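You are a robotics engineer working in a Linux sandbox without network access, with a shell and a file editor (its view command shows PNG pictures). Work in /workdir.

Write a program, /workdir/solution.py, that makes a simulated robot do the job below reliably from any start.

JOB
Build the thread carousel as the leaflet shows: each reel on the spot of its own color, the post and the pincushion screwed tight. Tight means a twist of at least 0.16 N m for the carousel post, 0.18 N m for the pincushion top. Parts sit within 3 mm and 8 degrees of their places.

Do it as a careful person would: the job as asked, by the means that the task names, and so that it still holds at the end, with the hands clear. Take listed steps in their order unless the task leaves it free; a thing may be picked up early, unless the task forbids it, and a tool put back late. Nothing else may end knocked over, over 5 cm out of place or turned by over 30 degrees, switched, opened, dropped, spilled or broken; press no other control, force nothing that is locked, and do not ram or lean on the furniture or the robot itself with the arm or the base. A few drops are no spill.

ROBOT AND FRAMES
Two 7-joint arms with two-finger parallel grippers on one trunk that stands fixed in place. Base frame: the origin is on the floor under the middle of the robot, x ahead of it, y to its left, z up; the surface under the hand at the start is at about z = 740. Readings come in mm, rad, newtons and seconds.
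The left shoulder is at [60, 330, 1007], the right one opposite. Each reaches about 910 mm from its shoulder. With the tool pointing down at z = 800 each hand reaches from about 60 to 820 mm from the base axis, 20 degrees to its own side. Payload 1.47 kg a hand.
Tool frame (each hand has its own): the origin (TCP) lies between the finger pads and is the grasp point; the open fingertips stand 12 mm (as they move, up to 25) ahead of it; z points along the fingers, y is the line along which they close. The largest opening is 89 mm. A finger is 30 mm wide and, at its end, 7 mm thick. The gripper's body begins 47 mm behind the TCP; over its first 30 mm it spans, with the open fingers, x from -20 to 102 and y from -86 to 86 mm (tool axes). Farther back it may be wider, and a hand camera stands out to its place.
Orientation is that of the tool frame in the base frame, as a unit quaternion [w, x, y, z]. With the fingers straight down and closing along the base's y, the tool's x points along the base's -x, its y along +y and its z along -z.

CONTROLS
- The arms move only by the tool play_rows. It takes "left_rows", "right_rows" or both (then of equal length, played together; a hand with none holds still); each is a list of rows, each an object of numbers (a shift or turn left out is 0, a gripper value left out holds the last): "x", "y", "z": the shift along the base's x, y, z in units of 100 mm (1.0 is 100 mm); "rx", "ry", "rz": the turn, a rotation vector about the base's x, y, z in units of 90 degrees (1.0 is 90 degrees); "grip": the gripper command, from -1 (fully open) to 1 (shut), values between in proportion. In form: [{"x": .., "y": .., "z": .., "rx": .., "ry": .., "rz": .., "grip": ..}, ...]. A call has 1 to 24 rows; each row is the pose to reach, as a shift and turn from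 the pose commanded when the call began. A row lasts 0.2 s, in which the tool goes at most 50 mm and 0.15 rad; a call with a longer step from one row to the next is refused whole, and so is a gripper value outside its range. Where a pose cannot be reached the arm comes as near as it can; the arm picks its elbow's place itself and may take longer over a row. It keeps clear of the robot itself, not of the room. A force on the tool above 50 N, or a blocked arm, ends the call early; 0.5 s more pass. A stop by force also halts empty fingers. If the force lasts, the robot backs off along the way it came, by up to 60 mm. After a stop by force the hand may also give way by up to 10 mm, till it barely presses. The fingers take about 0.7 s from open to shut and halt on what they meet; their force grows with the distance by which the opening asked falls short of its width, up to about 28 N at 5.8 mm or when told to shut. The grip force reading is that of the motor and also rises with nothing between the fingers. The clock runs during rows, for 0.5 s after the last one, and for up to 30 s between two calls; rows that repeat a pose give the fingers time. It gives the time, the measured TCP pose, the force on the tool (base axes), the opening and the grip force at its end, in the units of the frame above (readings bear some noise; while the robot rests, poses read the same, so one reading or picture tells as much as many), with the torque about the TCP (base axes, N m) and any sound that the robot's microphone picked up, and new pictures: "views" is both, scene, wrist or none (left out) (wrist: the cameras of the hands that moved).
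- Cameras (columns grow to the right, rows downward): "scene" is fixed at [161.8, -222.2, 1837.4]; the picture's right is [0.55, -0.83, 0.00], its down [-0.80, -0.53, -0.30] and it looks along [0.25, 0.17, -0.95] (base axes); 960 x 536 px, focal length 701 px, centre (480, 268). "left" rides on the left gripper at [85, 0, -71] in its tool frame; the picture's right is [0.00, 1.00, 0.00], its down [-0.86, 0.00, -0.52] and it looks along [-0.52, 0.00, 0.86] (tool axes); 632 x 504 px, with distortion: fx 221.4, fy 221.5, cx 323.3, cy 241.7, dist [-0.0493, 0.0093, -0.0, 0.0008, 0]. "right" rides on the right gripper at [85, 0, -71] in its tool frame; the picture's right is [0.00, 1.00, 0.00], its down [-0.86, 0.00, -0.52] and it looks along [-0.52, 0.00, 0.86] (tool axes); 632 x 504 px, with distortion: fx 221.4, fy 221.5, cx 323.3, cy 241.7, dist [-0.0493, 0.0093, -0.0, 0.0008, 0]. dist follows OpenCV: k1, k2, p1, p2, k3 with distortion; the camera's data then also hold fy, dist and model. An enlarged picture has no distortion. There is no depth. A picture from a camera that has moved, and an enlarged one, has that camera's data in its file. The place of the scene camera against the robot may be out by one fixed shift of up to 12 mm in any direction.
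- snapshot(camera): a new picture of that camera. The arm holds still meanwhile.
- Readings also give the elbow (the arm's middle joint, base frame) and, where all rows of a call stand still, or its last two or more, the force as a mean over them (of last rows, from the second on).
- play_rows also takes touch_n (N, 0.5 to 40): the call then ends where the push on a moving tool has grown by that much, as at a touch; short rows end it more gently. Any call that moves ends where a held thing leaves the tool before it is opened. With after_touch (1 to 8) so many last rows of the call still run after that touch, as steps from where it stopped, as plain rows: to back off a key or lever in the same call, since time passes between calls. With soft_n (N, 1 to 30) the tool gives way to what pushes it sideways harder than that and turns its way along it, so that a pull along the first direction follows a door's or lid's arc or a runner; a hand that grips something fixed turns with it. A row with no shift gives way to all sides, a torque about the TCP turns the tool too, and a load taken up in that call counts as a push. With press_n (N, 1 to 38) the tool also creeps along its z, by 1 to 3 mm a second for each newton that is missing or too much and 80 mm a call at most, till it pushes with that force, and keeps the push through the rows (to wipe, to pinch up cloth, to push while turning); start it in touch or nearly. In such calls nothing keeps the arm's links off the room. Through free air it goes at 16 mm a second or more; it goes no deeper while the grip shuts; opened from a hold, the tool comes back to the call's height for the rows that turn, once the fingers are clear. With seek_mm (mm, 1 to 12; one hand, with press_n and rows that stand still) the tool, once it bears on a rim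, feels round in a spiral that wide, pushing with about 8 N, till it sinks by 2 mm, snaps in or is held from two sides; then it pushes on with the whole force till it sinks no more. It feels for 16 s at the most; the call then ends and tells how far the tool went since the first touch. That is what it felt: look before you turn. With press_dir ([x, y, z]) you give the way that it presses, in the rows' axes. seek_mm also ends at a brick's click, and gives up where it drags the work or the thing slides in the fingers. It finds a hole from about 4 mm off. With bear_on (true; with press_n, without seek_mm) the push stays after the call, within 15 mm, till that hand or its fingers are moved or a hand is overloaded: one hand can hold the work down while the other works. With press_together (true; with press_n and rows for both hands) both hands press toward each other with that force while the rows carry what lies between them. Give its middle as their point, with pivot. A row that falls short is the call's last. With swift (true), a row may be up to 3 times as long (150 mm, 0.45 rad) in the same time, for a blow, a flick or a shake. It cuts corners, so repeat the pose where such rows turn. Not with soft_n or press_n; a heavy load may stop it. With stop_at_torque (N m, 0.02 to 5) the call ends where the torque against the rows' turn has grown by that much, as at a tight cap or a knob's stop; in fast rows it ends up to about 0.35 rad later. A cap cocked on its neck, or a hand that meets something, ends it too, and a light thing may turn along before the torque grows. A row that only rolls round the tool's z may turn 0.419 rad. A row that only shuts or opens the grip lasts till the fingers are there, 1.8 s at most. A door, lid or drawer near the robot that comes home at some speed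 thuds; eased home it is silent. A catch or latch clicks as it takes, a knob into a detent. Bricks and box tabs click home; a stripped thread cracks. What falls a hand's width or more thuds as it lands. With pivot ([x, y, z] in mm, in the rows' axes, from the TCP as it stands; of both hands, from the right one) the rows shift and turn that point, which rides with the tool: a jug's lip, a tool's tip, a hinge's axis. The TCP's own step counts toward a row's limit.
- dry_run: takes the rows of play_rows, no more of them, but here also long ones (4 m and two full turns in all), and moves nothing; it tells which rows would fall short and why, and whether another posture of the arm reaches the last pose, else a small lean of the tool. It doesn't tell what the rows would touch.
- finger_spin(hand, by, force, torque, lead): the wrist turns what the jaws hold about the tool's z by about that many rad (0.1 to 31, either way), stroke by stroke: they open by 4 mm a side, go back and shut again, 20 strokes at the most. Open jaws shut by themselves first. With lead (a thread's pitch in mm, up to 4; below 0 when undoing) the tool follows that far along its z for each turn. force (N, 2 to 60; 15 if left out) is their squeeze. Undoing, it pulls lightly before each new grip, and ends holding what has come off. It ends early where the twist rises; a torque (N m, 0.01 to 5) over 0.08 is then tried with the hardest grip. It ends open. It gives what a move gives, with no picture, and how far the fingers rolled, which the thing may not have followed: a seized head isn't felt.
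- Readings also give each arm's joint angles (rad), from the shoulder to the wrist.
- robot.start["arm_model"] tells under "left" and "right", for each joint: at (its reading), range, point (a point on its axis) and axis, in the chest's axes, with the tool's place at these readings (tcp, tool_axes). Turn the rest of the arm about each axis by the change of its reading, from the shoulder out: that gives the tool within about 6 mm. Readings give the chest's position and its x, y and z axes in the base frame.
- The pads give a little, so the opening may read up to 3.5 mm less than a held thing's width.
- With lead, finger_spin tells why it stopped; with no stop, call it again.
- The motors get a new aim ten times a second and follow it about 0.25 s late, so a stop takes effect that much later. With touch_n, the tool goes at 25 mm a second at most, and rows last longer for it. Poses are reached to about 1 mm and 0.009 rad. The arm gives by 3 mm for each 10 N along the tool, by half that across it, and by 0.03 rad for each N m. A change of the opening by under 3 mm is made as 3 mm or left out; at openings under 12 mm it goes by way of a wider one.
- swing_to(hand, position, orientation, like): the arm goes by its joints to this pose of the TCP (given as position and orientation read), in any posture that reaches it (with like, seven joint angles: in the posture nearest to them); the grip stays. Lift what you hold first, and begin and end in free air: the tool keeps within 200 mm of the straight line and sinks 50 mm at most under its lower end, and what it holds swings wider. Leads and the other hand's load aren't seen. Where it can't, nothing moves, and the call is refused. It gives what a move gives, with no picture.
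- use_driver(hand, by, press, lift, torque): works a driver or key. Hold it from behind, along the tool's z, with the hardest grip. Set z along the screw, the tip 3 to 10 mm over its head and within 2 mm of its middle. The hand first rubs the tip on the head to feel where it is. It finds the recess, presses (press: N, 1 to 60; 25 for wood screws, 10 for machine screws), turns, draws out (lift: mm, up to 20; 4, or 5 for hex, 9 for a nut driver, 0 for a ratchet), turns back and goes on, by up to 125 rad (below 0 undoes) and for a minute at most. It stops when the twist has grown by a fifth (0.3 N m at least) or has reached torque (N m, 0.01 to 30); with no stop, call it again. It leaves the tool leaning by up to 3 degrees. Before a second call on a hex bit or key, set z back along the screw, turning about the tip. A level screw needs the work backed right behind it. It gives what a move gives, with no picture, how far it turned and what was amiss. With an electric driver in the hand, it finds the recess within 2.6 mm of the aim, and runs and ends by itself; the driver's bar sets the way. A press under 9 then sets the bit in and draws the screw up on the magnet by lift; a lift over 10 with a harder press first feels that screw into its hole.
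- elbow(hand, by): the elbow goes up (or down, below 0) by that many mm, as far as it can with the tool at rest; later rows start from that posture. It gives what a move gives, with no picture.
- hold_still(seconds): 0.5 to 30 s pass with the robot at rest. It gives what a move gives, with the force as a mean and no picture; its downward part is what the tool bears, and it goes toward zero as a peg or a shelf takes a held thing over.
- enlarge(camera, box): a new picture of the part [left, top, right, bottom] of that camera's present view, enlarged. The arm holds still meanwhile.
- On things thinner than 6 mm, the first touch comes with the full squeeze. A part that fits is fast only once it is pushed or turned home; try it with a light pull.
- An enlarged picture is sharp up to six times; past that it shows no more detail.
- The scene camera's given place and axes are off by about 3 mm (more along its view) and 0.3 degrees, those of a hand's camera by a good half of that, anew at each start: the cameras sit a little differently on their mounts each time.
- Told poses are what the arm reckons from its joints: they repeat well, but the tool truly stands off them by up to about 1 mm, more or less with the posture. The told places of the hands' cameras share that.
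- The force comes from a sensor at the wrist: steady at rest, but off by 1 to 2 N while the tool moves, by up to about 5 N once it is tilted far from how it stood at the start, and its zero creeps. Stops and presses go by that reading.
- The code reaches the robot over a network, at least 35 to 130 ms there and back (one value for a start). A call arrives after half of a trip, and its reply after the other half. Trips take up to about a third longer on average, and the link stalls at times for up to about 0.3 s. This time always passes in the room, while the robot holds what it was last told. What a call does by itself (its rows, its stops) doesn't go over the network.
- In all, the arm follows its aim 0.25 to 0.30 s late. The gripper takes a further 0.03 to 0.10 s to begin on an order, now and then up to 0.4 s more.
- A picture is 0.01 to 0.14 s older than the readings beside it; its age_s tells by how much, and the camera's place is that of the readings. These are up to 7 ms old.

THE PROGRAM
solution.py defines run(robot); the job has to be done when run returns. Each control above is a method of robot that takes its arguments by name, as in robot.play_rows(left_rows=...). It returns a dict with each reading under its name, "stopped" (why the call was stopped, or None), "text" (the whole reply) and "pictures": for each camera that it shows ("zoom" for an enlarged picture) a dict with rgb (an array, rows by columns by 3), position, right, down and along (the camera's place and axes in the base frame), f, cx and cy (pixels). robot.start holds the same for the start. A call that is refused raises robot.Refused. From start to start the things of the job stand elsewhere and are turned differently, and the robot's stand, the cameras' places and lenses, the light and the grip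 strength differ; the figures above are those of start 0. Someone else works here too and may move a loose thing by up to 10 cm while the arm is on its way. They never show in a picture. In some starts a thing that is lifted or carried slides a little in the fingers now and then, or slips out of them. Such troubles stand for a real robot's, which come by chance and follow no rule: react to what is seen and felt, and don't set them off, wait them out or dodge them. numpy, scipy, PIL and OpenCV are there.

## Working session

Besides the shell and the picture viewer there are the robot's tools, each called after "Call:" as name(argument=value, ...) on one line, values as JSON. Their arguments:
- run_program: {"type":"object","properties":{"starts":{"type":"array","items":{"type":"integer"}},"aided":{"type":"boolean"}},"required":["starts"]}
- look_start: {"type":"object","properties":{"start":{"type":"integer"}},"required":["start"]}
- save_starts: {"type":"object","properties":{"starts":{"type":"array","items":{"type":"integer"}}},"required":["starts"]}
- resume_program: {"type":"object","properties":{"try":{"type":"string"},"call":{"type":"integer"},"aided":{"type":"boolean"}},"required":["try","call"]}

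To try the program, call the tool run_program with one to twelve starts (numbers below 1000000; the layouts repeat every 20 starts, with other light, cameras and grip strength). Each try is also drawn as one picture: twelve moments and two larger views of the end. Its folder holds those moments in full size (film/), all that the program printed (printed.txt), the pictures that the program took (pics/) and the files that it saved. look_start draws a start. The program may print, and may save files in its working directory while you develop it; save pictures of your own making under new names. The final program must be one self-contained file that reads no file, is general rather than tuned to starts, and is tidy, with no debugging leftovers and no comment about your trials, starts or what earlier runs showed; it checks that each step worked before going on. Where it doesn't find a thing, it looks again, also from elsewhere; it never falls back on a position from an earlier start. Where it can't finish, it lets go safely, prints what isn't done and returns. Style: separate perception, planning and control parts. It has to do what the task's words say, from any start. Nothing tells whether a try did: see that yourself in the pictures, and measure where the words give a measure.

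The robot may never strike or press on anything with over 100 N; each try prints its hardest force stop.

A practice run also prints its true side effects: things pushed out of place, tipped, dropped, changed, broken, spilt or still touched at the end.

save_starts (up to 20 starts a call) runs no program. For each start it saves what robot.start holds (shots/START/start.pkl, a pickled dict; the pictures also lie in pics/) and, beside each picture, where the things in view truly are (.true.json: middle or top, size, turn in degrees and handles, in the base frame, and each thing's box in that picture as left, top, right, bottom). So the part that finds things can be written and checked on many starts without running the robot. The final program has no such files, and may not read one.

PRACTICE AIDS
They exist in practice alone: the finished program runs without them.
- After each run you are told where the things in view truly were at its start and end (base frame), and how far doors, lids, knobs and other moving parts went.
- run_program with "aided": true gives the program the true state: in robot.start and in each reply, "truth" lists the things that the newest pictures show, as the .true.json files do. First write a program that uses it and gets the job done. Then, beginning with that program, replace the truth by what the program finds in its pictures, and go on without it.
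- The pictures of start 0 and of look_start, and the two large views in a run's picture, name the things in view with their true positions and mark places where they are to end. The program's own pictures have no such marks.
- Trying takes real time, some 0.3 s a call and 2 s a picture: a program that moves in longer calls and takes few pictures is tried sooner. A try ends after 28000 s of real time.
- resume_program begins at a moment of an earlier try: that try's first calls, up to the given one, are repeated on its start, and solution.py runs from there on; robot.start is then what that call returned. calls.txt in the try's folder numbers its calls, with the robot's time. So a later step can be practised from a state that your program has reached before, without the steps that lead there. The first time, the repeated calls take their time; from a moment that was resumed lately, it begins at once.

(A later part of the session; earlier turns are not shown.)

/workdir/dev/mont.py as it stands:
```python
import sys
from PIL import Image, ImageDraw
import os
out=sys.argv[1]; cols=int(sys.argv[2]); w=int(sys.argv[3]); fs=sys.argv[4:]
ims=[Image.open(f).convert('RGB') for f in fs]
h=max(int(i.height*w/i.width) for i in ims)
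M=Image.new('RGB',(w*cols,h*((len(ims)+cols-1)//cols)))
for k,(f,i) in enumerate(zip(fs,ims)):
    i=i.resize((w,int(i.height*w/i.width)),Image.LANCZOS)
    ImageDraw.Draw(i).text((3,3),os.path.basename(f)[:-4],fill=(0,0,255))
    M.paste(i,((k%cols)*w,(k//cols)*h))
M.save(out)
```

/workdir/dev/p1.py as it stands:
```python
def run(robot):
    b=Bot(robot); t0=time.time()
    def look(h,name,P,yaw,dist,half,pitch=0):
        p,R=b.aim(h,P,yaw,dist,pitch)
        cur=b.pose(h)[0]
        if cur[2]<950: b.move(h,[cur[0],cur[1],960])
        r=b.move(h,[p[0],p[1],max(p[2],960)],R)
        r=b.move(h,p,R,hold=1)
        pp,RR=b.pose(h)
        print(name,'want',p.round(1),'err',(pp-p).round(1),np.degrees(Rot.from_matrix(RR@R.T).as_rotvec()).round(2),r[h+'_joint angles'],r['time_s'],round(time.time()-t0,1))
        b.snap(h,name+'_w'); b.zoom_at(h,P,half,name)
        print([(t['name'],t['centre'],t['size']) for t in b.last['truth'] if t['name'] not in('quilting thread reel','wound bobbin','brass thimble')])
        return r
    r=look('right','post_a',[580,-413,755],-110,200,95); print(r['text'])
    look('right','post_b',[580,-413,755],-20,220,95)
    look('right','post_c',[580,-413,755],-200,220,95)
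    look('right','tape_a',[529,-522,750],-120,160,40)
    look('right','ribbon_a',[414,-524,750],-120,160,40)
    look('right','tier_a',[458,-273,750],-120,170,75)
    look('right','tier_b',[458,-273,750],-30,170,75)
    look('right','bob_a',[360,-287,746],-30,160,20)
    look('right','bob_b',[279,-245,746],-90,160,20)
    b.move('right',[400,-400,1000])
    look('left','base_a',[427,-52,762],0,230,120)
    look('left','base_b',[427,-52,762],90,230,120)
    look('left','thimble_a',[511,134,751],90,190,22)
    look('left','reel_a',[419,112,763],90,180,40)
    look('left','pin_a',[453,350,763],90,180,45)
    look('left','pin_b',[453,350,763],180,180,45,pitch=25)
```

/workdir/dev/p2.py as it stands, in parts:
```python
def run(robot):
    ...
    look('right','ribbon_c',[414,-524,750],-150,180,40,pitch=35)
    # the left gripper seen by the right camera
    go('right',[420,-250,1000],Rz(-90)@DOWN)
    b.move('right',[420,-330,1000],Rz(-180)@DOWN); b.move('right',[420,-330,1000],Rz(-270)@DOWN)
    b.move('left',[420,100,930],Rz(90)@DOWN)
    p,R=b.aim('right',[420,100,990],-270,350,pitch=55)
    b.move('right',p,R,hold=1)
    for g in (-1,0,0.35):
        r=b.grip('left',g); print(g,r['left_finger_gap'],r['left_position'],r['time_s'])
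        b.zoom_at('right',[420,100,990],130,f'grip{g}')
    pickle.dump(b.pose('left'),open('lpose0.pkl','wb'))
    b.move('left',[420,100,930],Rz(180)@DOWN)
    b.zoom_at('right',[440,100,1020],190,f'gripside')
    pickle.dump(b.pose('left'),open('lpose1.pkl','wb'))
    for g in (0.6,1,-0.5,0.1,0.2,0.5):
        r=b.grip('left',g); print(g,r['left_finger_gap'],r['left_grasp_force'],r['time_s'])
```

View /workdir/tmp/m.png

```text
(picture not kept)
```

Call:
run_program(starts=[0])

```text
start 0: the program crashed; ended at 108 s after 77 calls; force stops 0; side effects: none; picture: runs/004_start0/film.png
truly, at the start (base frame, mm): quilting thread reel middle [309.0, 149.0, 763.0], turned 75.0 degrees; quilting thread reel middle [318.0, 232.0, 763.0], turned -160.0 degrees; quilting thread reel middle [597.0, -3.0, 763.0], turned -96.0 degrees; quilting thread reel middle [490.0, 245.0, 763.0], turned -105.0 degrees; quilting thread reel middle [595.0, 115.0, 763.0], turned 108.0 degrees; quilting thread reel middle [419.0, 112.0, 763.0], turned 150.0 degrees; quilting thread reel middle [255.0, 326.0, 763.0], turned 91.0 degrees; quilting thread reel middle [392.0, 205.0, 763.0], turned -23.0 degrees; upper tier middle [458.0, -273.0, 751.0], turned -88.0 degrees; brass thimble middle [321.0, 86.0, 751.0], turned -130.0 degrees; wound bobbin middle [275.0, -348.0, 746.0], turned 22.0 degrees; wound bobbin middle [360.0, -287.0, 746.0], turned -101.0 degrees; brass thimble middle [511.0, 134.0, 751.0], turned 144.0 degrees; wound bobbin middle [279.0, -245.0, 746.0], turned 97.0 degrees; wound bobbin middle [586.0, -244.0, 746.0], turned -73.0 degrees; ribbon roll middle [414.0, -524.0, 750.0], turned 158.0 degrees
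truly, at the end (base frame, mm): quilting thread reel middle [309.0, 149.0, 763.0], turned 75.0 degrees; quilting thread reel middle [318.0, 232.0, 763.0], turned -160.0 degrees; quilting thread reel middle [597.0, -3.0, 763.0], turned -96.0 degrees; quilting thread reel middle [490.0, 245.0, 763.0], turned -105.0 degrees; quilting thread reel middle [595.0, 115.0, 763.0], turned 108.0 degrees; quilting thread reel middle [419.0, 112.0, 763.0], turned 150.0 degrees; quilting thread reel middle [255.0, 326.0, 763.0], turned 91.0 degrees; quilting thread reel middle [392.0, 205.0, 763.0], turned -23.0 degrees; upper tier middle [458.0, -273.0, 751.0], turned -88.0 degrees; brass thimble middle [321.0, 86.0, 751.0], turned -130.0 degrees; wound bobbin middle [275.0, -348.0, 746.0], turned 22.0 degrees; wound bobbin middle [360.0, -287.0, 746.0], turned -101.0 degrees; brass thimble middle [511.0, 134.0, 751.0], turned 144.0 degrees; wound bobbin middle [279.0, -245.0, 746.0], turned 97.0 degrees; wound bobbin middle [586.0, -244.0, 746.0], turned -73.0 degrees; ribbon roll middle [414.0, -524.0, 750.0], turned 158.0 degrees
Traceback (most recent call last):
  File "solution.py", line 95, in run
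    look('right','tape_c',[529,-522,750],-120,180,40,pitch=35)
    ~~~~^^^^^^^^^^^^^^^^^^^^^^^^^^^^^^^^^^^^^^^^^^^^^^^^^^^^^^
  File "solution.py", line 70, in look
    b.zoom_at(h,P,half,name)
    ~~~~~~~~~^^^^^^^^^^^^^^^
  File "solution.py", line 54, in zoom_at
    r=s.upd(s.r.enlarge(camera=h,box=box)); s.save(name,r['pictures']['zoom'],h if h!='scene' else None)
            ~~~~~~~~~~~^^^^^^^^^^^^^^^^^^
Refused: 12235.888156812909 is not a number from 0 to 632
```

```bash
cd /workdir/runs/004_start0; grep -v -i traceback printed.txt | head; tail -8 calls.txt; ls; python3 - <<'EOF'
import pickle,glob,numpy as np
np.set_printoptions(precision=3,suppress=True)
for f in sorted(glob.glob('*.pkl')):
    d=pickle.load(open(f,'rb')); print(f,d['tcp'],d['q'],round(d['f']))
EOF
python3 ../../dev/mont.py ../../tmp/m.png 4 500 calL0.png calL5.png calR3.png calR7.png pin_c.png pin_d.png reel_c.png thim_c.png tier_c.png tier_d.png base_c.png calLw5.png
```

```text
  File "<frozen runpy>", line 203, in _run_module_as_main
  File "<frozen runpy>", line 88, in _run_code
  File "solution.py", line 95, in run
    look('right','tape_c',[529,-522,750],-120,180,40,pitch=35)
    ~~~~^^^^^^^^^^^^^^^^^^^^^^^^^^^^^^^^^^^^^^^^^^^^^^^^^^^^^^
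  File "solution.py", line 70, in look
    b.zoom_at(h,P,half,name)
    ~~~~~~~~~^^^^^^^^^^^^^^^
69 97.0 s play_rows
70 97.0 s enlarge
71 98.8 s play_rows
72 104.4 s play_rows
73 106.0 s play_rows
74 106.0 s enlarge
75 107.0 s play_rows
76 107.8 s play_rows
base_c.pkl
base_c.png
calL0.pkl
calL0.png
calL1.pkl
calL1.png
calL2.pkl
calL2.png
calL3.pkl
calL3.png
calL4.pkl
calL4.png
calL5.pkl
calL5.png
calL6.pkl
calL6.png
calL7.pkl
calL7.png
calL8.pkl
calL8.png
calLw0.pkl
calLw0.png
calLw5.pkl
calLw5.png
calR0.pkl
calR0.png
calR1.pkl
calR1.png
calR2.pkl
calR2.png
calR3.pkl
calR3.png
calR4.pkl
calR4.png
calR5.pkl
calR5.png
calR6.pkl
calR6.png
calR7.pkl
calR7.png
calR8.pkl
calR8.png
calls.txt
film
film.png
pics
pin_c.pkl
pin_c.png
pin_d.pkl
pin_d.png
printed.txt
reel_c.pkl
reel_c.png
solution.py
thim_c.pkl
thim_c.png
tier_c.pkl
tier_c.png
tier_d.pkl
tier_d.png
base_c.pkl [ 429.9 -172.2  958.7] [1.861, -2.019, -1.066, 2.56, -1.466, 1.611, -3.061] 1446
calL0.pkl [426.6 -51.6 929.9] [0.815, 0.23, -0.01, 1.862, 0.002, 1.051, -2.337] 486
calL1.pkl [427.1 -51.9 929.5] [0.88, 0.232, -0.082, 1.862, 0.023, 1.047, -1.306] 485
calL2.pkl [426.8 -52.7 930.7] [1.023, 0.236, -0.234, 1.861, 0.054, 1.049, -0.276] 488
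calL3.pkl [427.3 -51.7 930. ] [1.089, 0.241, -0.311, 1.861, 0.086, 1.052, 0.744] 486
calL4.pkl [427.  -52.2 929.8] [1.164, 0.246, -0.393, 1.864, 0.108, 1.049, 1.777] 485
calL5.pkl [426.8 -51.5 869.8] [1.066, 0.314, -0.283, 1.946, 0.112, 0.894, 0.726] 378
calL6.pkl [427.2 -52.6 869.8] [0.918, 0.309, -0.12, 1.941, 0.042, 0.894, -0.269] 379
calL7.pkl [ 456.3 -102.   887. ] [0.932, 0.948, -0.152, 0.834, 0.024, 1.791, -0.232] 422
calL8.pkl [450.2 -11.3 892.6] [0.529, 0.229, 0.068, 2.011, 0.426, 0.92, -1.766] 445
calLw0.pkl [426.6 -51.6 929.9] [0.815, 0.23, -0.01, 1.862, 0.002, 1.051, -2.337] 221
calLw5.pkl [426.8 -51.5 869.8] [1.066, 0.314, -0.283, 1.946, 0.112, 0.894, 0.726] 221
calR0.pkl [426.6 -52.2 929.7] [1.318, 0.016, -0.675, 2.136, 0.019, 0.997, -2.51] 488
calR1.pkl [427.7 -52.2 930.1] [1.281, 0.019, -0.637, 2.133, 0.009, 1.0, -1.457] 485
calR2.pkl [426.9 -51.3 930.4] [1.246, 0.012, -0.599, 2.14, 0.005, 0.991, -0.398] 487
calR3.pkl [426.9 -52.2 929.5] [1.21, 0.012, -0.564, 2.142, 0.007, 0.99, 0.644] 485
calR4.pkl [427.  -52.3 930.4] [1.176, 0.009, -0.529, 2.142, 0.005, 0.991, 1.693] 486
calR5.pkl [426.6 -52.3 869.6] [1.222, 0.119, -0.581, 2.22, 0.08, 0.829, 0.586] 377
calR6.pkl [427.  -51.9 869.9] [1.11, 0.113, -0.471, 2.218, 0.073, 0.827, -0.456] 378
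calR7.pkl [456.2  -1.2 887.1] [1.079, 0.616, -0.447, 1.457, 0.093, 1.527, -0.419] 423
calR8.pkl [450.5 -92.7 891.9] [0.777, 0.089, -0.382, 2.187, 0.471, 0.969, -1.99] 444
pin_c.pkl [524.  349.8 821.8] [0.113, 0.796, -0.209, 1.36, 0.094, 1.735, -0.113] 1325
pin_d.pkl [484.9 331.3 848.3] [0.187, 0.187, -0.136, 2.15, -0.112, 1.04, -0.408] 1332
reel_c.pkl [550.2 266.3 829.1] [0.173, 0.724, -0.204, 1.429, 0.321, 1.6, 0.234] 1493
thim_c.pkl [564.6 152.8 823.7] [0.305, 0.744, -0.126, 1.391, 0.351, 1.485, 0.426] 2719
tier_c.pkl [ 530.5 -273.2  820.1] [0.377, 0.735, -0.384, 1.477, 0.255, 1.602, -0.07] 830
tier_d.pkl [ 457.9 -200.6  821.3] [0.721, 0.304, -0.169, 2.149, -0.518, 1.101, -0.682] 833
```

View /workdir/tmp/m.png

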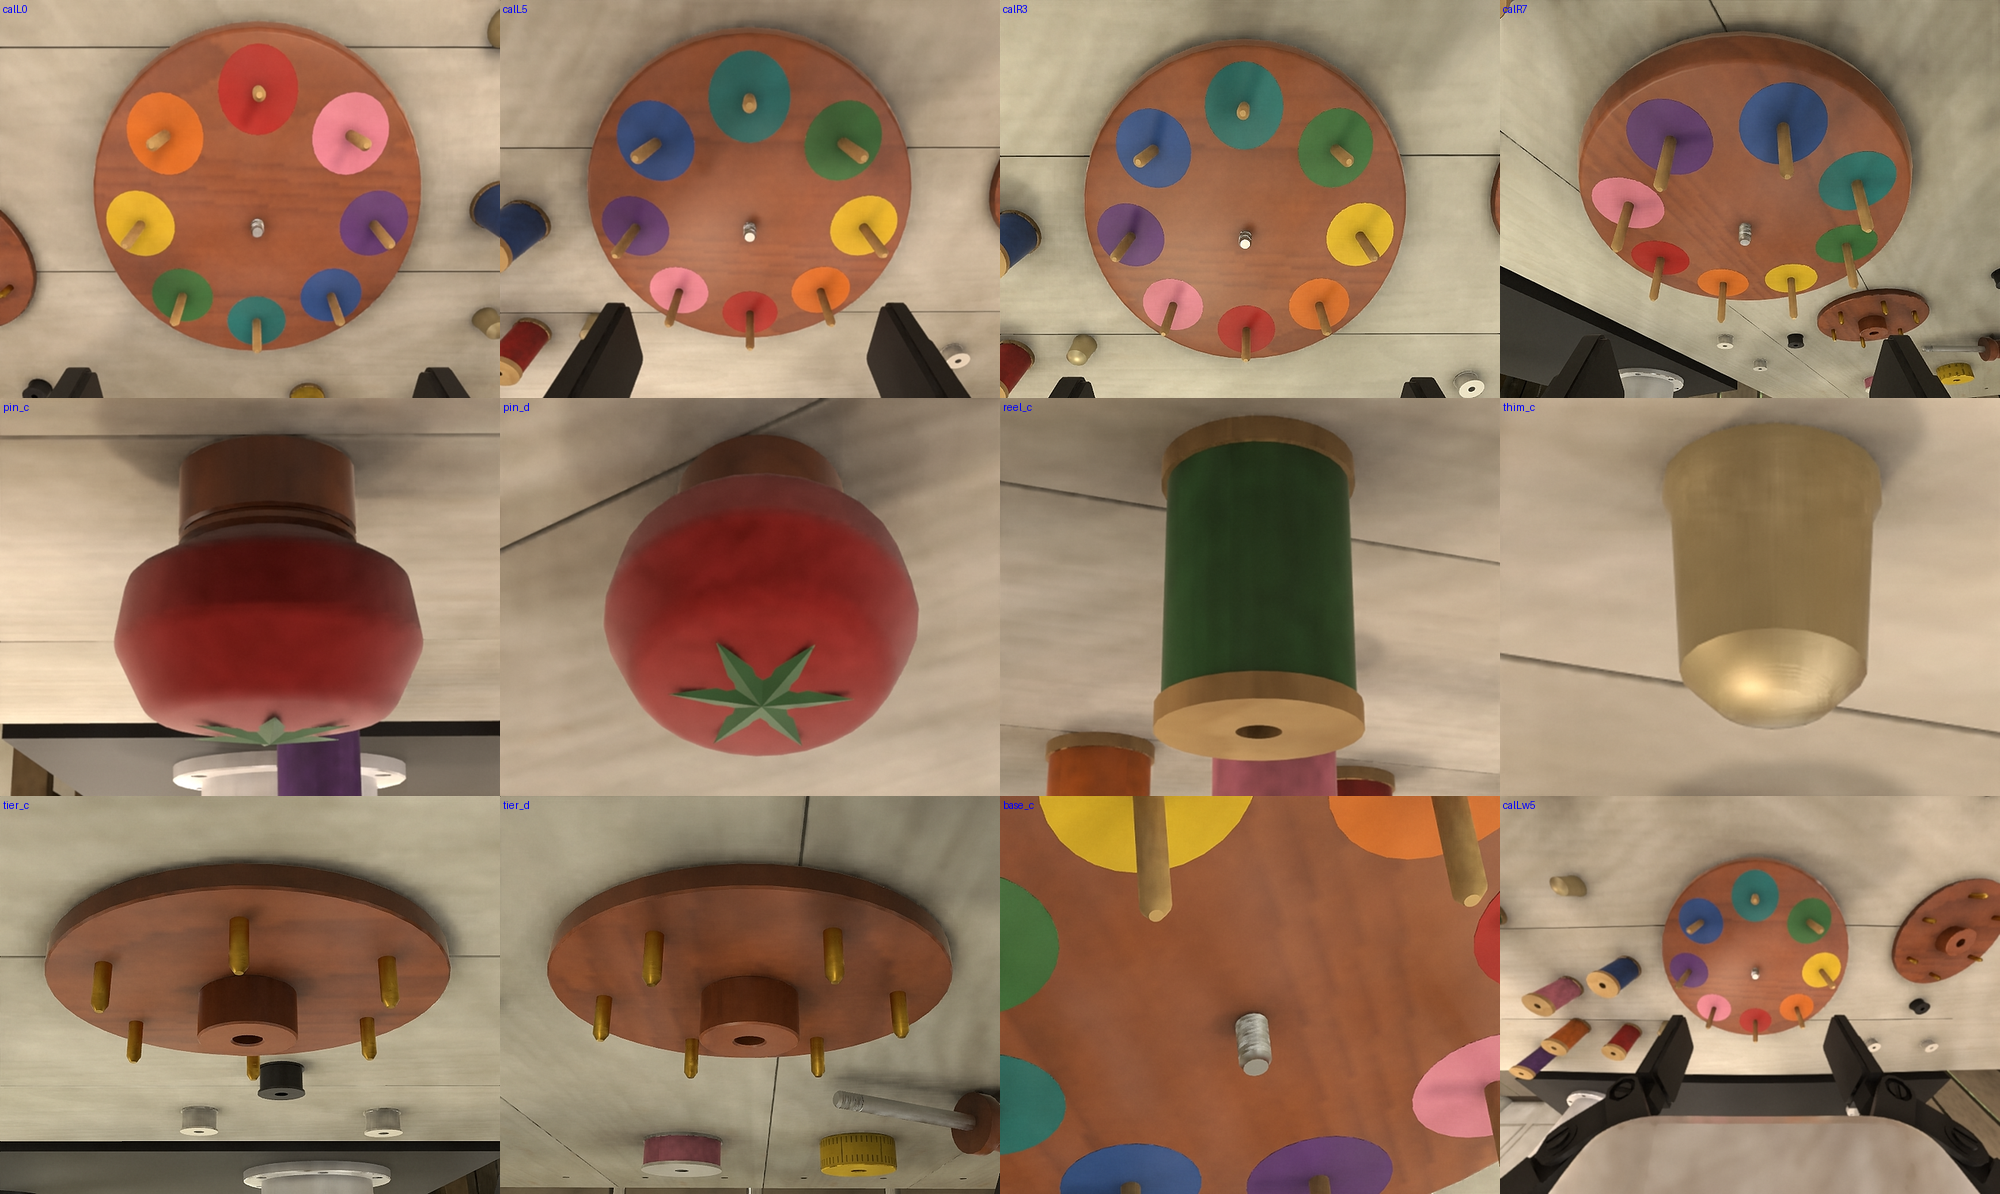

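```bash
cd /workdir; mkdir -p src; cat > src/10_geometry.py <<'EOF'
# =============================================================================
# Geometry. Poses are 4 x 4 matrices; lengths are in mm, angles in rad.
# =============================================================================

X, Y, Z = np.eye(3)
DEG = math.pi / 180


def unit(v):
    return v / np.maximum(np.linalg.norm(v, axis=-1, keepdims=True), 1e-12)


def wrap(angle):
    return (angle + math.pi) % math.tau - math.pi


def heading(angle):
    return np.array([math.cos(angle), math.sin(angle), 0.0])


def azimuth(v):
    return math.atan2(v[1], v[0])


def rotation(vector):
    return cv2.Rodrigues(np.asarray(vector, float))[0]


def rotation_vector(matrix):
    return Rotation.from_matrix(matrix).as_rotvec()


def turn_between(a, b):
    """The smallest rotation vector that takes the direction a to the direction b."""
    axis = np.cross(a, b)
    return unit(axis) * math.atan2(np.linalg.norm(axis), np.dot(a, b))


def make_pose(position=(0, 0, 0), axes=np.eye(3)):
    pose = np.eye(4)
    pose[:3, :3], pose[:3, 3] = axes, position
    return pose


def upright(position, yaw=0.0):
    return make_pose(position, rotation(yaw * Z))


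def inverse(pose):
    return make_pose(-pose[:3, :3].T @ pose[:3, 3], pose[:3, :3].T)


def transform(pose, points):
    return np.asarray(points, float) @ pose[:3, :3].T + pose[:3, 3]


def shifted(pose, shift):
    return make_pose(pose[:3, 3] + shift, pose[:3, :3])


def turned(pose, vector, centre):
    """The pose after a turn by a rotation vector about a point."""
    turn = rotation(vector)
    return make_pose(centre + turn @ (pose[:3, 3] - centre), turn @ pose[:3, :3])


def lean(pose):
    """The angle between a pose's z axis and the vertical."""
    return math.acos(np.clip(pose[2, 2], -1, 1))


def flat_distance(a, b):
    return math.hypot(a[0] - b[0], a[1] - b[1])


EOF
cat > src/00_head.py <<'EOF'
import math
from dataclasses import dataclass, field

import cv2
import numpy as np
from scipy.optimize import least_squares, linear_sum_assignment
from scipy.spatial.transform import Rotation


EOF
cat > src/15_shapes.py <<'EOF'
class Lathe:
    """A body of revolution about a line parallel to z.

    Its profile runs from the bottom to the top. A row is (radius, height, material of the surface
    that leads on to the next row); rows listed in `smooth` are rounded and show no crease.
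    """

    def __init__(self, profile, smooth=(), at=(0.0, 0.0)):
        self.r, self.z = np.array([row[:2] for row in profile], float).T
        self.materials = [row[2] for row in profile[:-1]]
        self.at = np.array([at[0], at[1], 0.0])
        self.crease = np.array([i not in smooth for i in range(len(profile))])
        steps = np.column_stack([np.diff(self.r), np.diff(self.z)])
        self.lengths = np.linalg.norm(steps, axis=1)
        self.normals = unit(steps[:, ::-1] * [1, -1])
        self.levels = np.linspace(self.z.min(), self.z.max(), 400)
        self.radii = np.zeros_like(self.levels)
        for i in np.flatnonzero(steps[:, 1] > 0):
            between = np.interp(self.levels, self.z[i:i + 2], self.r[i:i + 2], left=0, right=0)
            self.radii = np.maximum(self.radii, between)

    def _facing(self, face, r, z, angles, eye):
        along = eye[0] * np.cos(angles) + eye[1] * np.sin(angles) - r
        return self.normals[face, 0] * along + self.normals[face, 1] * (eye[2] - z) > 0

    def edges(self, eye, spacing):
        """Rows of (radius, height, angle, face) on the creases and outlines that face the eye."""
        eye = eye - self.at
        rows, last = [], len(self.lengths) - 1
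        for i in np.flatnonzero(self.r > 0):
            count = max(8, int(math.tau * self.r[i] / spacing))
            angles = (np.arange(count) + 0.37) * math.tau / count
            below, above = (self._facing(np.clip(face, 0, last), self.r[i], self.z[i], angles, eye)
                            for face in (i - 1, i))
            seen = (below | above) if self.crease[i] else (below != above)
            rows += [(self.r[i], self.z[i], angle, -1) for angle in angles[seen]]
        reach = math.hypot(eye[0], eye[1])
        for i in np.flatnonzero((self.normals[:, 0] > 0.05) & (self.lengths > 0.8 * spacing)):
            slope = self.normals[i, 1] / self.normals[i, 0]
            cosine = (self.r[i] - slope * (eye[2] - self.z[i])) / max(reach, 1e-6)
            if abs(cosine) < 1:
                count = max(1, int(self.lengths[i] / spacing))
                rows += [(self.r[i] + t * (self.r[i + 1] - self.r[i]), self.z[i] + t * (self.z[i + 1] - self.z[i]),
                          azimuth(eye) + side * math.acos(cosine), i)
                         for t in (np.arange(count) + 0.5) / count for side in (-1, 1)]
        r, z, angles, faces = np.array(rows).reshape(-1, 4).T
        outward = np.column_stack([np.cos(angles), np.sin(angles), 0 * angles])
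        normals = self.normals[faces.astype(int)]
        tangents = np.where(faces[:, None] < 0, np.cross(Z, outward), normals[:, :1] * Z - normals[:, 1:] * outward)
        return self.at + r[:, None] * outward + z[:, None] * Z, tangents

    def hides(self, points, eye, slack=0.25):
        """Which of the points lie behind this body, as seen from the eye."""
        rays = unit(eye - points)
        start = points - self.at
        flat = np.maximum(rays[:, 0] ** 2 + rays[:, 1] ** 2, 1e-9)
        nearest = -(start[:, 0] * rays[:, 0] + start[:, 1] * rays[:, 1]) / flat
        miss = ((start[:, :2] + nearest[:, None] * rays[:, :2]) ** 2).sum(1)
        half = np.sqrt(np.maximum(self.r.max() ** 2 - miss, 0) / flat)
        rise = np.where(np.abs(rays[:, 2]) < 1e-6, 1e-6, rays[:, 2])
        low, high = np.sort([(self.levels[0] + slack - start[:, 2]) / rise,
                             (self.levels[-1] - slack - start[:, 2]) / rise], axis=0)
        enter, leave = np.maximum(np.maximum(nearest - half, low), 0), np.minimum(nearest + half, high)
        hidden = np.zeros(len(points), bool)
        crossing = np.flatnonzero(leave > enter)
        if len(crossing):
            depth = np.linspace(enter[crossing], leave[crossing], 24).T
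            path = start[crossing, None] + depth[..., None] * rays[crossing, None]
            radius = np.minimum(*(np.interp(path[..., 2] + side * slack, self.levels, self.radii) for side in (-1, 1)))
            hidden[crossing] = (np.hypot(path[..., 0], path[..., 1]) < radius - slack).any(1)
        return hidden
EOF
cat > dev/measure.py <<'EOF'
import sys,pickle,glob
for f in ('00_head','10_geometry','15_shapes'): exec(open(f'/workdir/src/{f}.py').read())
np.set_printoptions(precision=2,suppress=True,linewidth=160)
class V:
    def __init__(s,path):
        d=pickle.load(open(path+'.pkl','rb')); s.d=d; s.name=path
        s.rgb=cv2.imread(path+'.png')[...,::-1].copy()
        A=np.column_stack([d['right'],d['down'],d['along']]); u,_,vt=np.linalg.svd(A)
        s.told=make_pose(d['position'],u@vt); s.f,s.cx,s.cy=d['f'],d['cx'],d['cy']
        s.img=cv2.GaussianBlur(s.rgb.astype(np.float32),(0,0),1.0); s.pose=s.told
    def proj(s,P):
        c=transform(inverse(s.pose),P); return c[:,:2]/c[:,2:]*s.f+[s.cx-.5,s.cy-.5]
def outline(ls,eye,sp):
    P,T,ids=[],[],[]
    for l in ls:
        p,t=l.edges(eye,sp); P.append(p); T.append(t)
    P=np.vstack(P); T=np.vstack(T); ok=np.ones(len(P),bool)
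    for l in ls: ok&=~l.hides(P,eye)
    return P[ok],T[ok]
def search(v,uv,n,reach):
    s=np.arange(-reach-1,reach+1.01,.5); g=(uv[:,None]+s[None,:,None]*n[:,None]).astype(np.float32)
    c=cv2.remap(v.img,g[...,0],g[...,1],cv2.INTER_LINEAR,borderMode=cv2.BORDER_REPLICATE)
    G=np.linalg.norm(c[:,2:]-c[:,:-2],axis=2); s=s[1:-1]
    pk=(G[:,1:-1]>G[:,:-2])&(G[:,1:-1]>=G[:,2:])
    sc=np.where(pk,G[:,1:-1]*np.exp(-.5*(s[1:-1]/(.6*reach))**2),0); k=sc.argmax(1)+1; i=np.arange(len(uv))
    a,b,c=G[i,k-1],G[i,k],G[i,k+1]
    off=s[k]+.25*(a-c)/np.minimum(a-2*b+c,-1e-6)
    ok=(sc.max(1)>2.0)&(uv[:,0]>3)&(uv[:,1]>3)&(uv[:,0]<v.rgb.shape[1]-4)&(uv[:,1]<v.rgb.shape[0]-4)
    return off,b,ok
from scipy.spatial import cKDTree
def adjust(views,build,x0,sig,reaches=(12,8,5,3,3,2),sp=1.5,verbose=True):
    """build(x,view)->(lathes, object pose); may set view.pose"""
    names=list(x0); x=np.array([x0[k] for k in names],float); xi=x.copy(); S=np.array([sig.get(k,sig['*']) for k in names])
    def model(x,v):
        ls,T=build(dict(zip(names,x)),v); eye=transform(inverse(T),v.pose[:3,3]); P,Tn=outline(ls,eye,sp)
        uv=v.proj(transform(T,P)); t=unit(v.proj(transform(T,P+.01*Tn))-uv); return uv,t[:,::-1]*[1,-1]
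    for reach in reaches:
        J,r,w,per=[],[],[],[]
        for v in views:
            uv,n=model(x,v); off,g,ok=search(v,uv,n,reach); cols=[]
            for j in range(len(x)):
                h=1e-3; xx=x.copy(); xx[j]+=h; u2,_=model(xx,v)
                d,ii=cKDTree(u2).query(uv); dd=((u2[ii]-uv)*n).sum(1); cols.append(np.where(d<.1,dd/h,0))
            model(x,v)
            J.append(np.array(cols).T[ok]); r.append(off[ok]); w.append(np.minimum(g[ok]/10,1)); per.append(np.median(np.abs(off[ok])))
        J,r,w=np.vstack(J),np.concatenate(r),np.concatenate(w); dx=np.zeros(len(x))
        for _ in range(8):
            e=r-J@dx; W=w/(1+(e/(.25*reach))**2)**2*.2
            dx=np.linalg.solve(J.T@(J*W[:,None])+np.diag(1/S**2),J.T@(W*r)+(xi-x)/S**2)
        x=x+dx
    if verbose: print('median px',np.array(per)); print({k:round(float(a),2) for k,a in zip(names,x)})
    for v in views: v.overlay=model(x,v)[0]
    return dict(zip(names,x))
def show(views,out,cols=3):
    ims=[]
    for v in views:
        im=v.rgb[...,::-1].copy()
        for u in v.overlay: cv2.circle(im,(int(round(u[0])),int(round(u[1]))),1,(255,255,0),-1)
        ims.append(im)
    while len(ims)%cols: ims.append(ims[0]*0)
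    cv2.imwrite(out,np.vstack([np.hstack(ims[i:i+cols]) for i in range(0,len(ims),cols)]))
def corr(x,h): return make_pose([x[h+'x'],x[h+'y'],x[h+'z']],rotation(np.array([x[h+'a'],x[h+'b'],x[h+'c']])*DEG))
EOF
cat > dev/m_base.py <<'EOF'
exec(open('/workdir/dev/measure.py').read())
views=[V(f'runs/004_start0/cal{h}{k}') for h in 'LR' for k in range(9)]
print(views[0].f,views[0].cx,views[0].cy)
def spots(x,v):
    h=v.name[-2]; v.pose=v.told@corr(x,h)
    ls=[Lathe([(x['rs'],0,'a'),(0,0,'a')],at=x['R']*heading(k*math.pi/4)) for k in range(8)]
    return ls,upright([x['X'+h],x['Y'+h],x['Z'+h]],x['yaw'+h]*DEG)
x0=dict(R=75,rs=22)
for h in 'LR':
    x0.update({h+k:0 for k in 'xyzabc'}); x0.update({'X'+h:427,'Y'+h:-52,'Z'+h:760,'yaw'+h:0})
x=adjust(views,spots,x0,{'*':3},reaches=(14,10,6,4,3,2),sp=4)
pickle.dump(x,open('tmp/cal0.pkl','wb'))
for v in views:
    h=v.name[-2]
    def one(y,v):
        ls,T=spots(x,v); return ls,make_pose(T[:3,3]+[y['x'],y['y'],y['z']],rotation(np.array([y['a'],y['b'],y['c']])*DEG)@T[:3,:3])
    y=adjust([v],one,dict(x=0,y=0,z=0,a=0,b=0,c=0),{'*':5},reaches=(4,3,2),sp=3,verbose=False); print(v.name[-5:],np.array(list(y.values())))
EOF
time python3 dev/m_base.py
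```

```text
486.2 318.4 387.4
median px [0.58 0.14 0.37 0.14 0.13 0.24 0.45 0.41 0.18 0.35 0.16 0.12 0.29 0.16 0.16 0.33 0.23 0.11]
{'R': 74.13, 'rs': 21.45, 'Lx': -0.88, 'Ly': 1.16, 'Lz': 0.48, 'La': 0.01, 'Lb': -0.21, 'Lc': 0.31, 'XL': 425.27, 'YL': -50.36, 'ZL': 764.66, 'yawL': -0.38, 'Rx': 1.57, 'Ry': -2.38, 'Rz': -1.6, 'Ra': 0.05, 'Rb': -0.09, 'Rc': -0.19, 'XR': 425.45, 'YR': -49.83, 'ZR': 763.89, 'yawR': 0.09}
calL0 [ 0.32 -0.24  0.3  -0.1   0.04 -0.02]
calL1 [ 0.03 -0.01 -0.12 -0.11 -0.    0.01]
calL2 [-0.31  0.02 -0.09 -0.07 -0.07 -0.02]
calL3 [-0.01  0.04 -0.02 -0.02 -0.02 -0.04]
calL4 [ 0.04 -0.04 -0.08  0.05  0.08 -0.03]
calL5 [ 0.11  0.1   0.01 -0.   -0.03 -0.02]
calL6 [-0.38  0.03  0.11 -0.09 -0.06 -0.02]
calL7 [ 0.27  0.23 -0.16 -0.16  0.07 -0.02]
calL8 [-0.09  0.02  0.22 -0.16 -0.06  0.03]
calR0 [ 0.12 -0.14  0.33 -0.11 -0.08 -0.03]
calR1 [ 0.    0.13  0.08 -0.05  0.01 -0.01]
calR2 [-0.01 -0.03  0.08  0.04  0.02 -0.  ]
calR3 [ 0.   -0.2  -0.18  0.09 -0.14 -0.01]
calR4 [-0.03 -0.   -0.13  0.01 -0.23 -0.01]
calR5 [-0.05 -0.05  0.09  0.12 -0.12 -0.01]
calR6 [-0.03  0.26  0.07  0.07  0.01  0.01]
calR7 [-0.16  0.03 -0.04  0.02  0.03 -0.09]
calR8 [ 0.04  0.08  0.03 -0.14 -0.02  0.03]
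real	0m9.045s
user	0m9.240s
sys	0m0.307s
```

```bash
cd /workdir; cat > dev/m_parts.py <<'EOF'
exec(open('/workdir/dev/measure.py').read())
cal=pickle.load(open('tmp/cal0.pkl','rb'))
def L(names,h):
    vs=[]
    for n in names:
        v=V(('runs/003_start0/' if n[-1] in 'ab' else 'runs/004_start0/')+n); v.pose=v.told@corr(cal,h); vs.append(v)
    return vs
def P(*rows): return [(r,z,'a') for r,z in rows]
allv=[]
def go(name,views,fn,x0,pos,sig={},reaches=(14,10,8,6,4,3,3),sp=1.5):
    x0=dict(x0); s={'*':1.5,'X':4,'Y':4,'Z':.3}; s.update(sig)
    x0.update(X=pos[0],Y=pos[1],Z=pos[2])
    for k in range(1,len(views)):
        for c in 'xyz': x0[f'{c}_{k}']=0; s[f'{c}_{k}']=.2
    def build(x,v):
        k=views.index(v); d=np.array([x[f'{c}_{k}'] for c in 'xyz']) if k else 0
        R=rotation(x.get('yaw',0)*DEG*Z)@rotation(x.get('pit',0)*DEG*Y)
        return fn(x),make_pose(np.array([x['X'],x['Y'],x['Z']])+d,R)
    print(name); x=adjust(views,build,x0,s,reaches=reaches,sp=sp,verbose=False); print({k:round(float(a),2) for k,a in x.items() if '_' not in k}); allv.extend(views); return x
which=sys.argv[1:]
if 'a' in which:
  reel=lambda x:[Lathe(P((0,0),(x['R'],0),(x['R'],x['t']),(x['r'],x['t']),(x['r'],x['H']-x['t']),(x['R'],x['H']-x['t']),(x['R'],x['H']),(x['b'],x['H']),(x['b'],x['H']-.01)))]
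  go('reel',L(['reel_a'],'L'),reel,dict(R=16,t=3.5,r=15,H=46,b=3.5),(419,112,740.3),{'H':.1})
  go('reel',L(['reel_c'],'L'),reel,dict(R=16,t=3.5,r=15,H=46,b=3.5),(490,245,740.3),{'H':.1})
  go('bob',L(['bob_a'],'R'),reel,dict(R=10.3,t=1,r=9.5,H=11.7,b=2.9),(360,-287,740),reaches=(20,14,10,6,4,3),sp=1)
  go('bob',L(['bob_b'],'R'),reel,dict(R=10.3,t=1,r=9.5,H=11.7,b=2.9),(279,-245,740),reaches=(20,14,10,6,4,3),sp=1)
  go('ribbon',L(['ribbon_a'],'R'),reel,dict(R=26,t=1.5,r=25,H=20,b=4.5),(414,-524,740))
  tape=lambda x:[Lathe(P((0,0),(x['R'],0),(x['R'],x['H']-x['c']),(x['R']-x['c'],x['H']),(x['b'],x['H']),(x['b'],x['H']-.01)))]
  go('tape',L(['tape_a'],'R'),tape,dict(R=24,c=.6,H=20,b=4.5),(528,-522,740))
  th=lambda x:[Lathe(P((0,0),(x['r0'],0),(x['r0'],x['z0']),(x['r1'],x['z1']),(x['r2'],x['z2']),(x['r3'],x['z3']),(0,x['H'])),smooth=(2,3,5))]
  go('thimble',L(['thimble_a','thim_c'],'L'),th,dict(r0=9.4,z0=2,r1=8.8,z1=3,r2=7.5,z2=18.5,r3=4.5,z3=21.3,H=22),(511,134,740.3),{'H':.01},reaches=(20,14,10,6,4,3),sp=.7)
  def tier(x):
    return [Lathe(P((0,0),(x['R'],0),(x['R'],x['t']-x['c']),(x['R']-x['c'],x['t']),(x['h'],x['t']),(x['h'],x['H']),(x['b'],x['H']),(x['b'],x['H']-.01)))]+[Lathe(P((x['p'],x['t']),(x['p'],x['pz']),(x['pt'],x['pH']),(0,x['pH'])),smooth=(1,),at=x['Rp']*heading(k*math.pi/3)) for k in range(6)]
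  go('tier',L(['tier_a','tier_b','tier_c','tier_d'],'R'),tier,dict(R=60,t=7,c=.8,h=15,H=22,b=4.8,p=2.4,pz=18,pt=1.1,pH=21,Rp=46,yaw=0),(458,-273,740),{'yaw':5},sp=2)
  show(allv,'tmp/m.png',4)
if 'b' in which:
  pin=lambda x:[Lathe(P((0,0),(x['r0'],0),(x['r0'],x['z0']),(x['r0']-1,x['z1']-3),(x['r1'],x['z1']),(x['r2'],x['z2']),(x['r3'],x['z3']),(x['r4'],x['z4']),(x['r5'],x['H']),(0,x['H'])),smooth=(2,3,4,5,6,7,8))]
  go('pin',L(['pin_a','pin_b','pin_c','pin_d'],'L'),pin,dict(r0=16,z0=14,r1=22,z1=22,r2=25,z2=26,r3=27,z3=35,r4=21,z4=45,r5=10,H=49),(452,351,740.3),reaches=(25,20,14,10,6,4,3))
  post=lambda x:[Lathe(P((x['b'],.01),(x['b'],0),(x['r0']-.8,0),(x['r0'],.8),(x['r0'],x['z0']-1),(x['r0']-1,x['z0']),(x['r1'],x['z0']),(x['r1'],x['z1']),(x['r2'],x['z2']),(x['r3'],x['z3']),(x['r4'],x['z4']),(x['r5'],x['z5']),(x['r5'],x['z6']),(x['rr'],x['z6']),(x['rr'],x['H']-1),(x['rr']-1,x['H']),(0,x['H'])),smooth=(7,8,9,14))]
  vs=L(['post_a','post_b','post_c'],'R')
  v=vs[0]
  def onz(v,u,z):
    d=v.pose[:3,:3]@[(u[0]-v.cx)/v.f,(u[1]-v.cy)/v.f,1]; return v.pose[:3,3]+d*(z-v.pose[2,3])/d[2]
  a,b=onz(v,(545,272),759),onz(v,(22,244),750); print(a,b,np.linalg.norm(a-b),azimuth(b-a)/DEG)
  go('post',vs,post,dict(b=4,r0=19,z0=18,r1=15.5,z1=24,r2=11.5,z2=30,r3=13,z3=52,r4=11,z4=76,r5=15,z5=80,z6=88,rr=4,H=160,yaw=azimuth(b-a)/DEG,pit=93.3),a,{'Z':2},reaches=(14,10,8,6,4,3,3))
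  def base(x):
    return [Lathe(P((0,0),(x['R']-2,0),(x['R'],2),(x['R'],24-x['c']),(x['R']-x['d'],24),(0,24))),Lathe(P((x['s'],24),(x['s'],x['sH']-1),(x['st'],x['sH']),(0,x['sH'])),smooth=(1,))]+[Lathe(P((x['p'],24),(x['p'],x['pz']),(x['pt'],x['pH']),(0,x['pH'])),smooth=(1,),at=74.1*heading(k*math.pi/4)) for k in range(8)]+[Lathe(P((21.45,24),(0,24)),at=74.1*heading(k*math.pi/4)) for k in range(8)]
  vs=[]
  for n in ('calR5','calR7','base_c'):
    v=V('runs/004_start0/'+n); v.pose=v.told@corr(cal,'R'); vs.append(v)
  go('base',vs,base,dict(R=104,c=3,d=3,s=3.8,sH=36,st=3,p=2.9,pz=54,pt=1.5,pH=57,yaw=0),(425.45,-49.83,739.9),sp=2.5,reaches=(10,8,6,4,3,3))
  show(allv,'tmp/m2.png',4)
EOF
(python3 dev/m_parts.py a > tmp/a.txt 2>&1 &  python3 dev/m_parts.py b > tmp/b.txt 2>&1; wait); cat tmp/a.txt tmp/b.txt
```

```text
reel
{'R': 16.05, 't': 3.95, 'r': 15.04, 'H': 46.04, 'b': 3.56, 'X': 419.41, 'Y': 111.23, 'Z': 740.39}
reel
{'R': 16.01, 't': 4.01, 'r': 14.97, 'H': 46.05, 'b': 3.57, 'X': 490.44, 'Y': 244.88, 'Z': 740.49}
bob
{'R': 10.49, 't': 1.03, 'r': 9.52, 'H': 11.94, 'b': 2.96, 'X': 360.09, 'Y': -286.9, 'Z': 740.0}
bob
{'R': 10.5, 't': 0.01, 'r': 10.5, 'H': 11.97, 'b': 2.96, 'X': 280.18, 'Y': -245.07, 'Z': 740.0}
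ribbon
{'R': 26.3, 't': 2.29, 'r': 26.22, 'H': 18.03, 'b': 4.61, 'X': 413.97, 'Y': -524.72, 'Z': 740.0}
tape
{'R': 24.1, 'c': -0.0, 'H': 18.69, 'b': 4.58, 'X': 528.31, 'Y': -522.46, 'Z': 739.98}
thimble
{'r0': 9.82, 'z0': 2.01, 'r1': 9.04, 'z1': 3.39, 'r2': 8.0, 'z2': 19.05, 'r3': 5.01, 'z3': 22.08, 'H': 22.0, 'X': 511.28, 'Y': 133.6, 'Z': 740.2}
tier
{'R': 60.08, 't': 5.86, 'c': 0.0, 'h': 15.01, 'H': 20.84, 'b': 4.54, 'p': 2.38, 'pz': 18.28, 'pt': 1.08, 'pH': 20.47, 'Rp': 45.11, 'yaw': 2.36, 'X': 458.94, 'Y': -273.15, 'Z': 740.25}
pin
{'r0': 15.66, 'z0': 14.0, 'r1': 24.01, 'z1': 21.5, 'r2': 25.47, 'z2': 24.29, 'r3': 26.75, 'z3': 34.16, 'r4': 21.07, 'z4': 45.2, 'r5': 10.02, 'H': 49.05, 'X': 455.52, 'Y': 347.95, 'Z': 740.4}
Traceback (most recent call last):
  File "/workdir/dev/m_parts.py", line 40, in <module>
    vs=L(['post_a','post_b','post_c'],'R')
  File "/workdir/dev/m_parts.py", line 6, in L
    v=V(('runs/003_start0/' if n[-1] in 'ab' else 'runs/004_start0/')+n); v.pose=v.told@corr(cal,h); vs.append(v)
  File "<string>", line 6, in __init__
FileNotFoundError: [Errno 2] No such file or directory: 'runs/004_start0/post_c.pkl'
```

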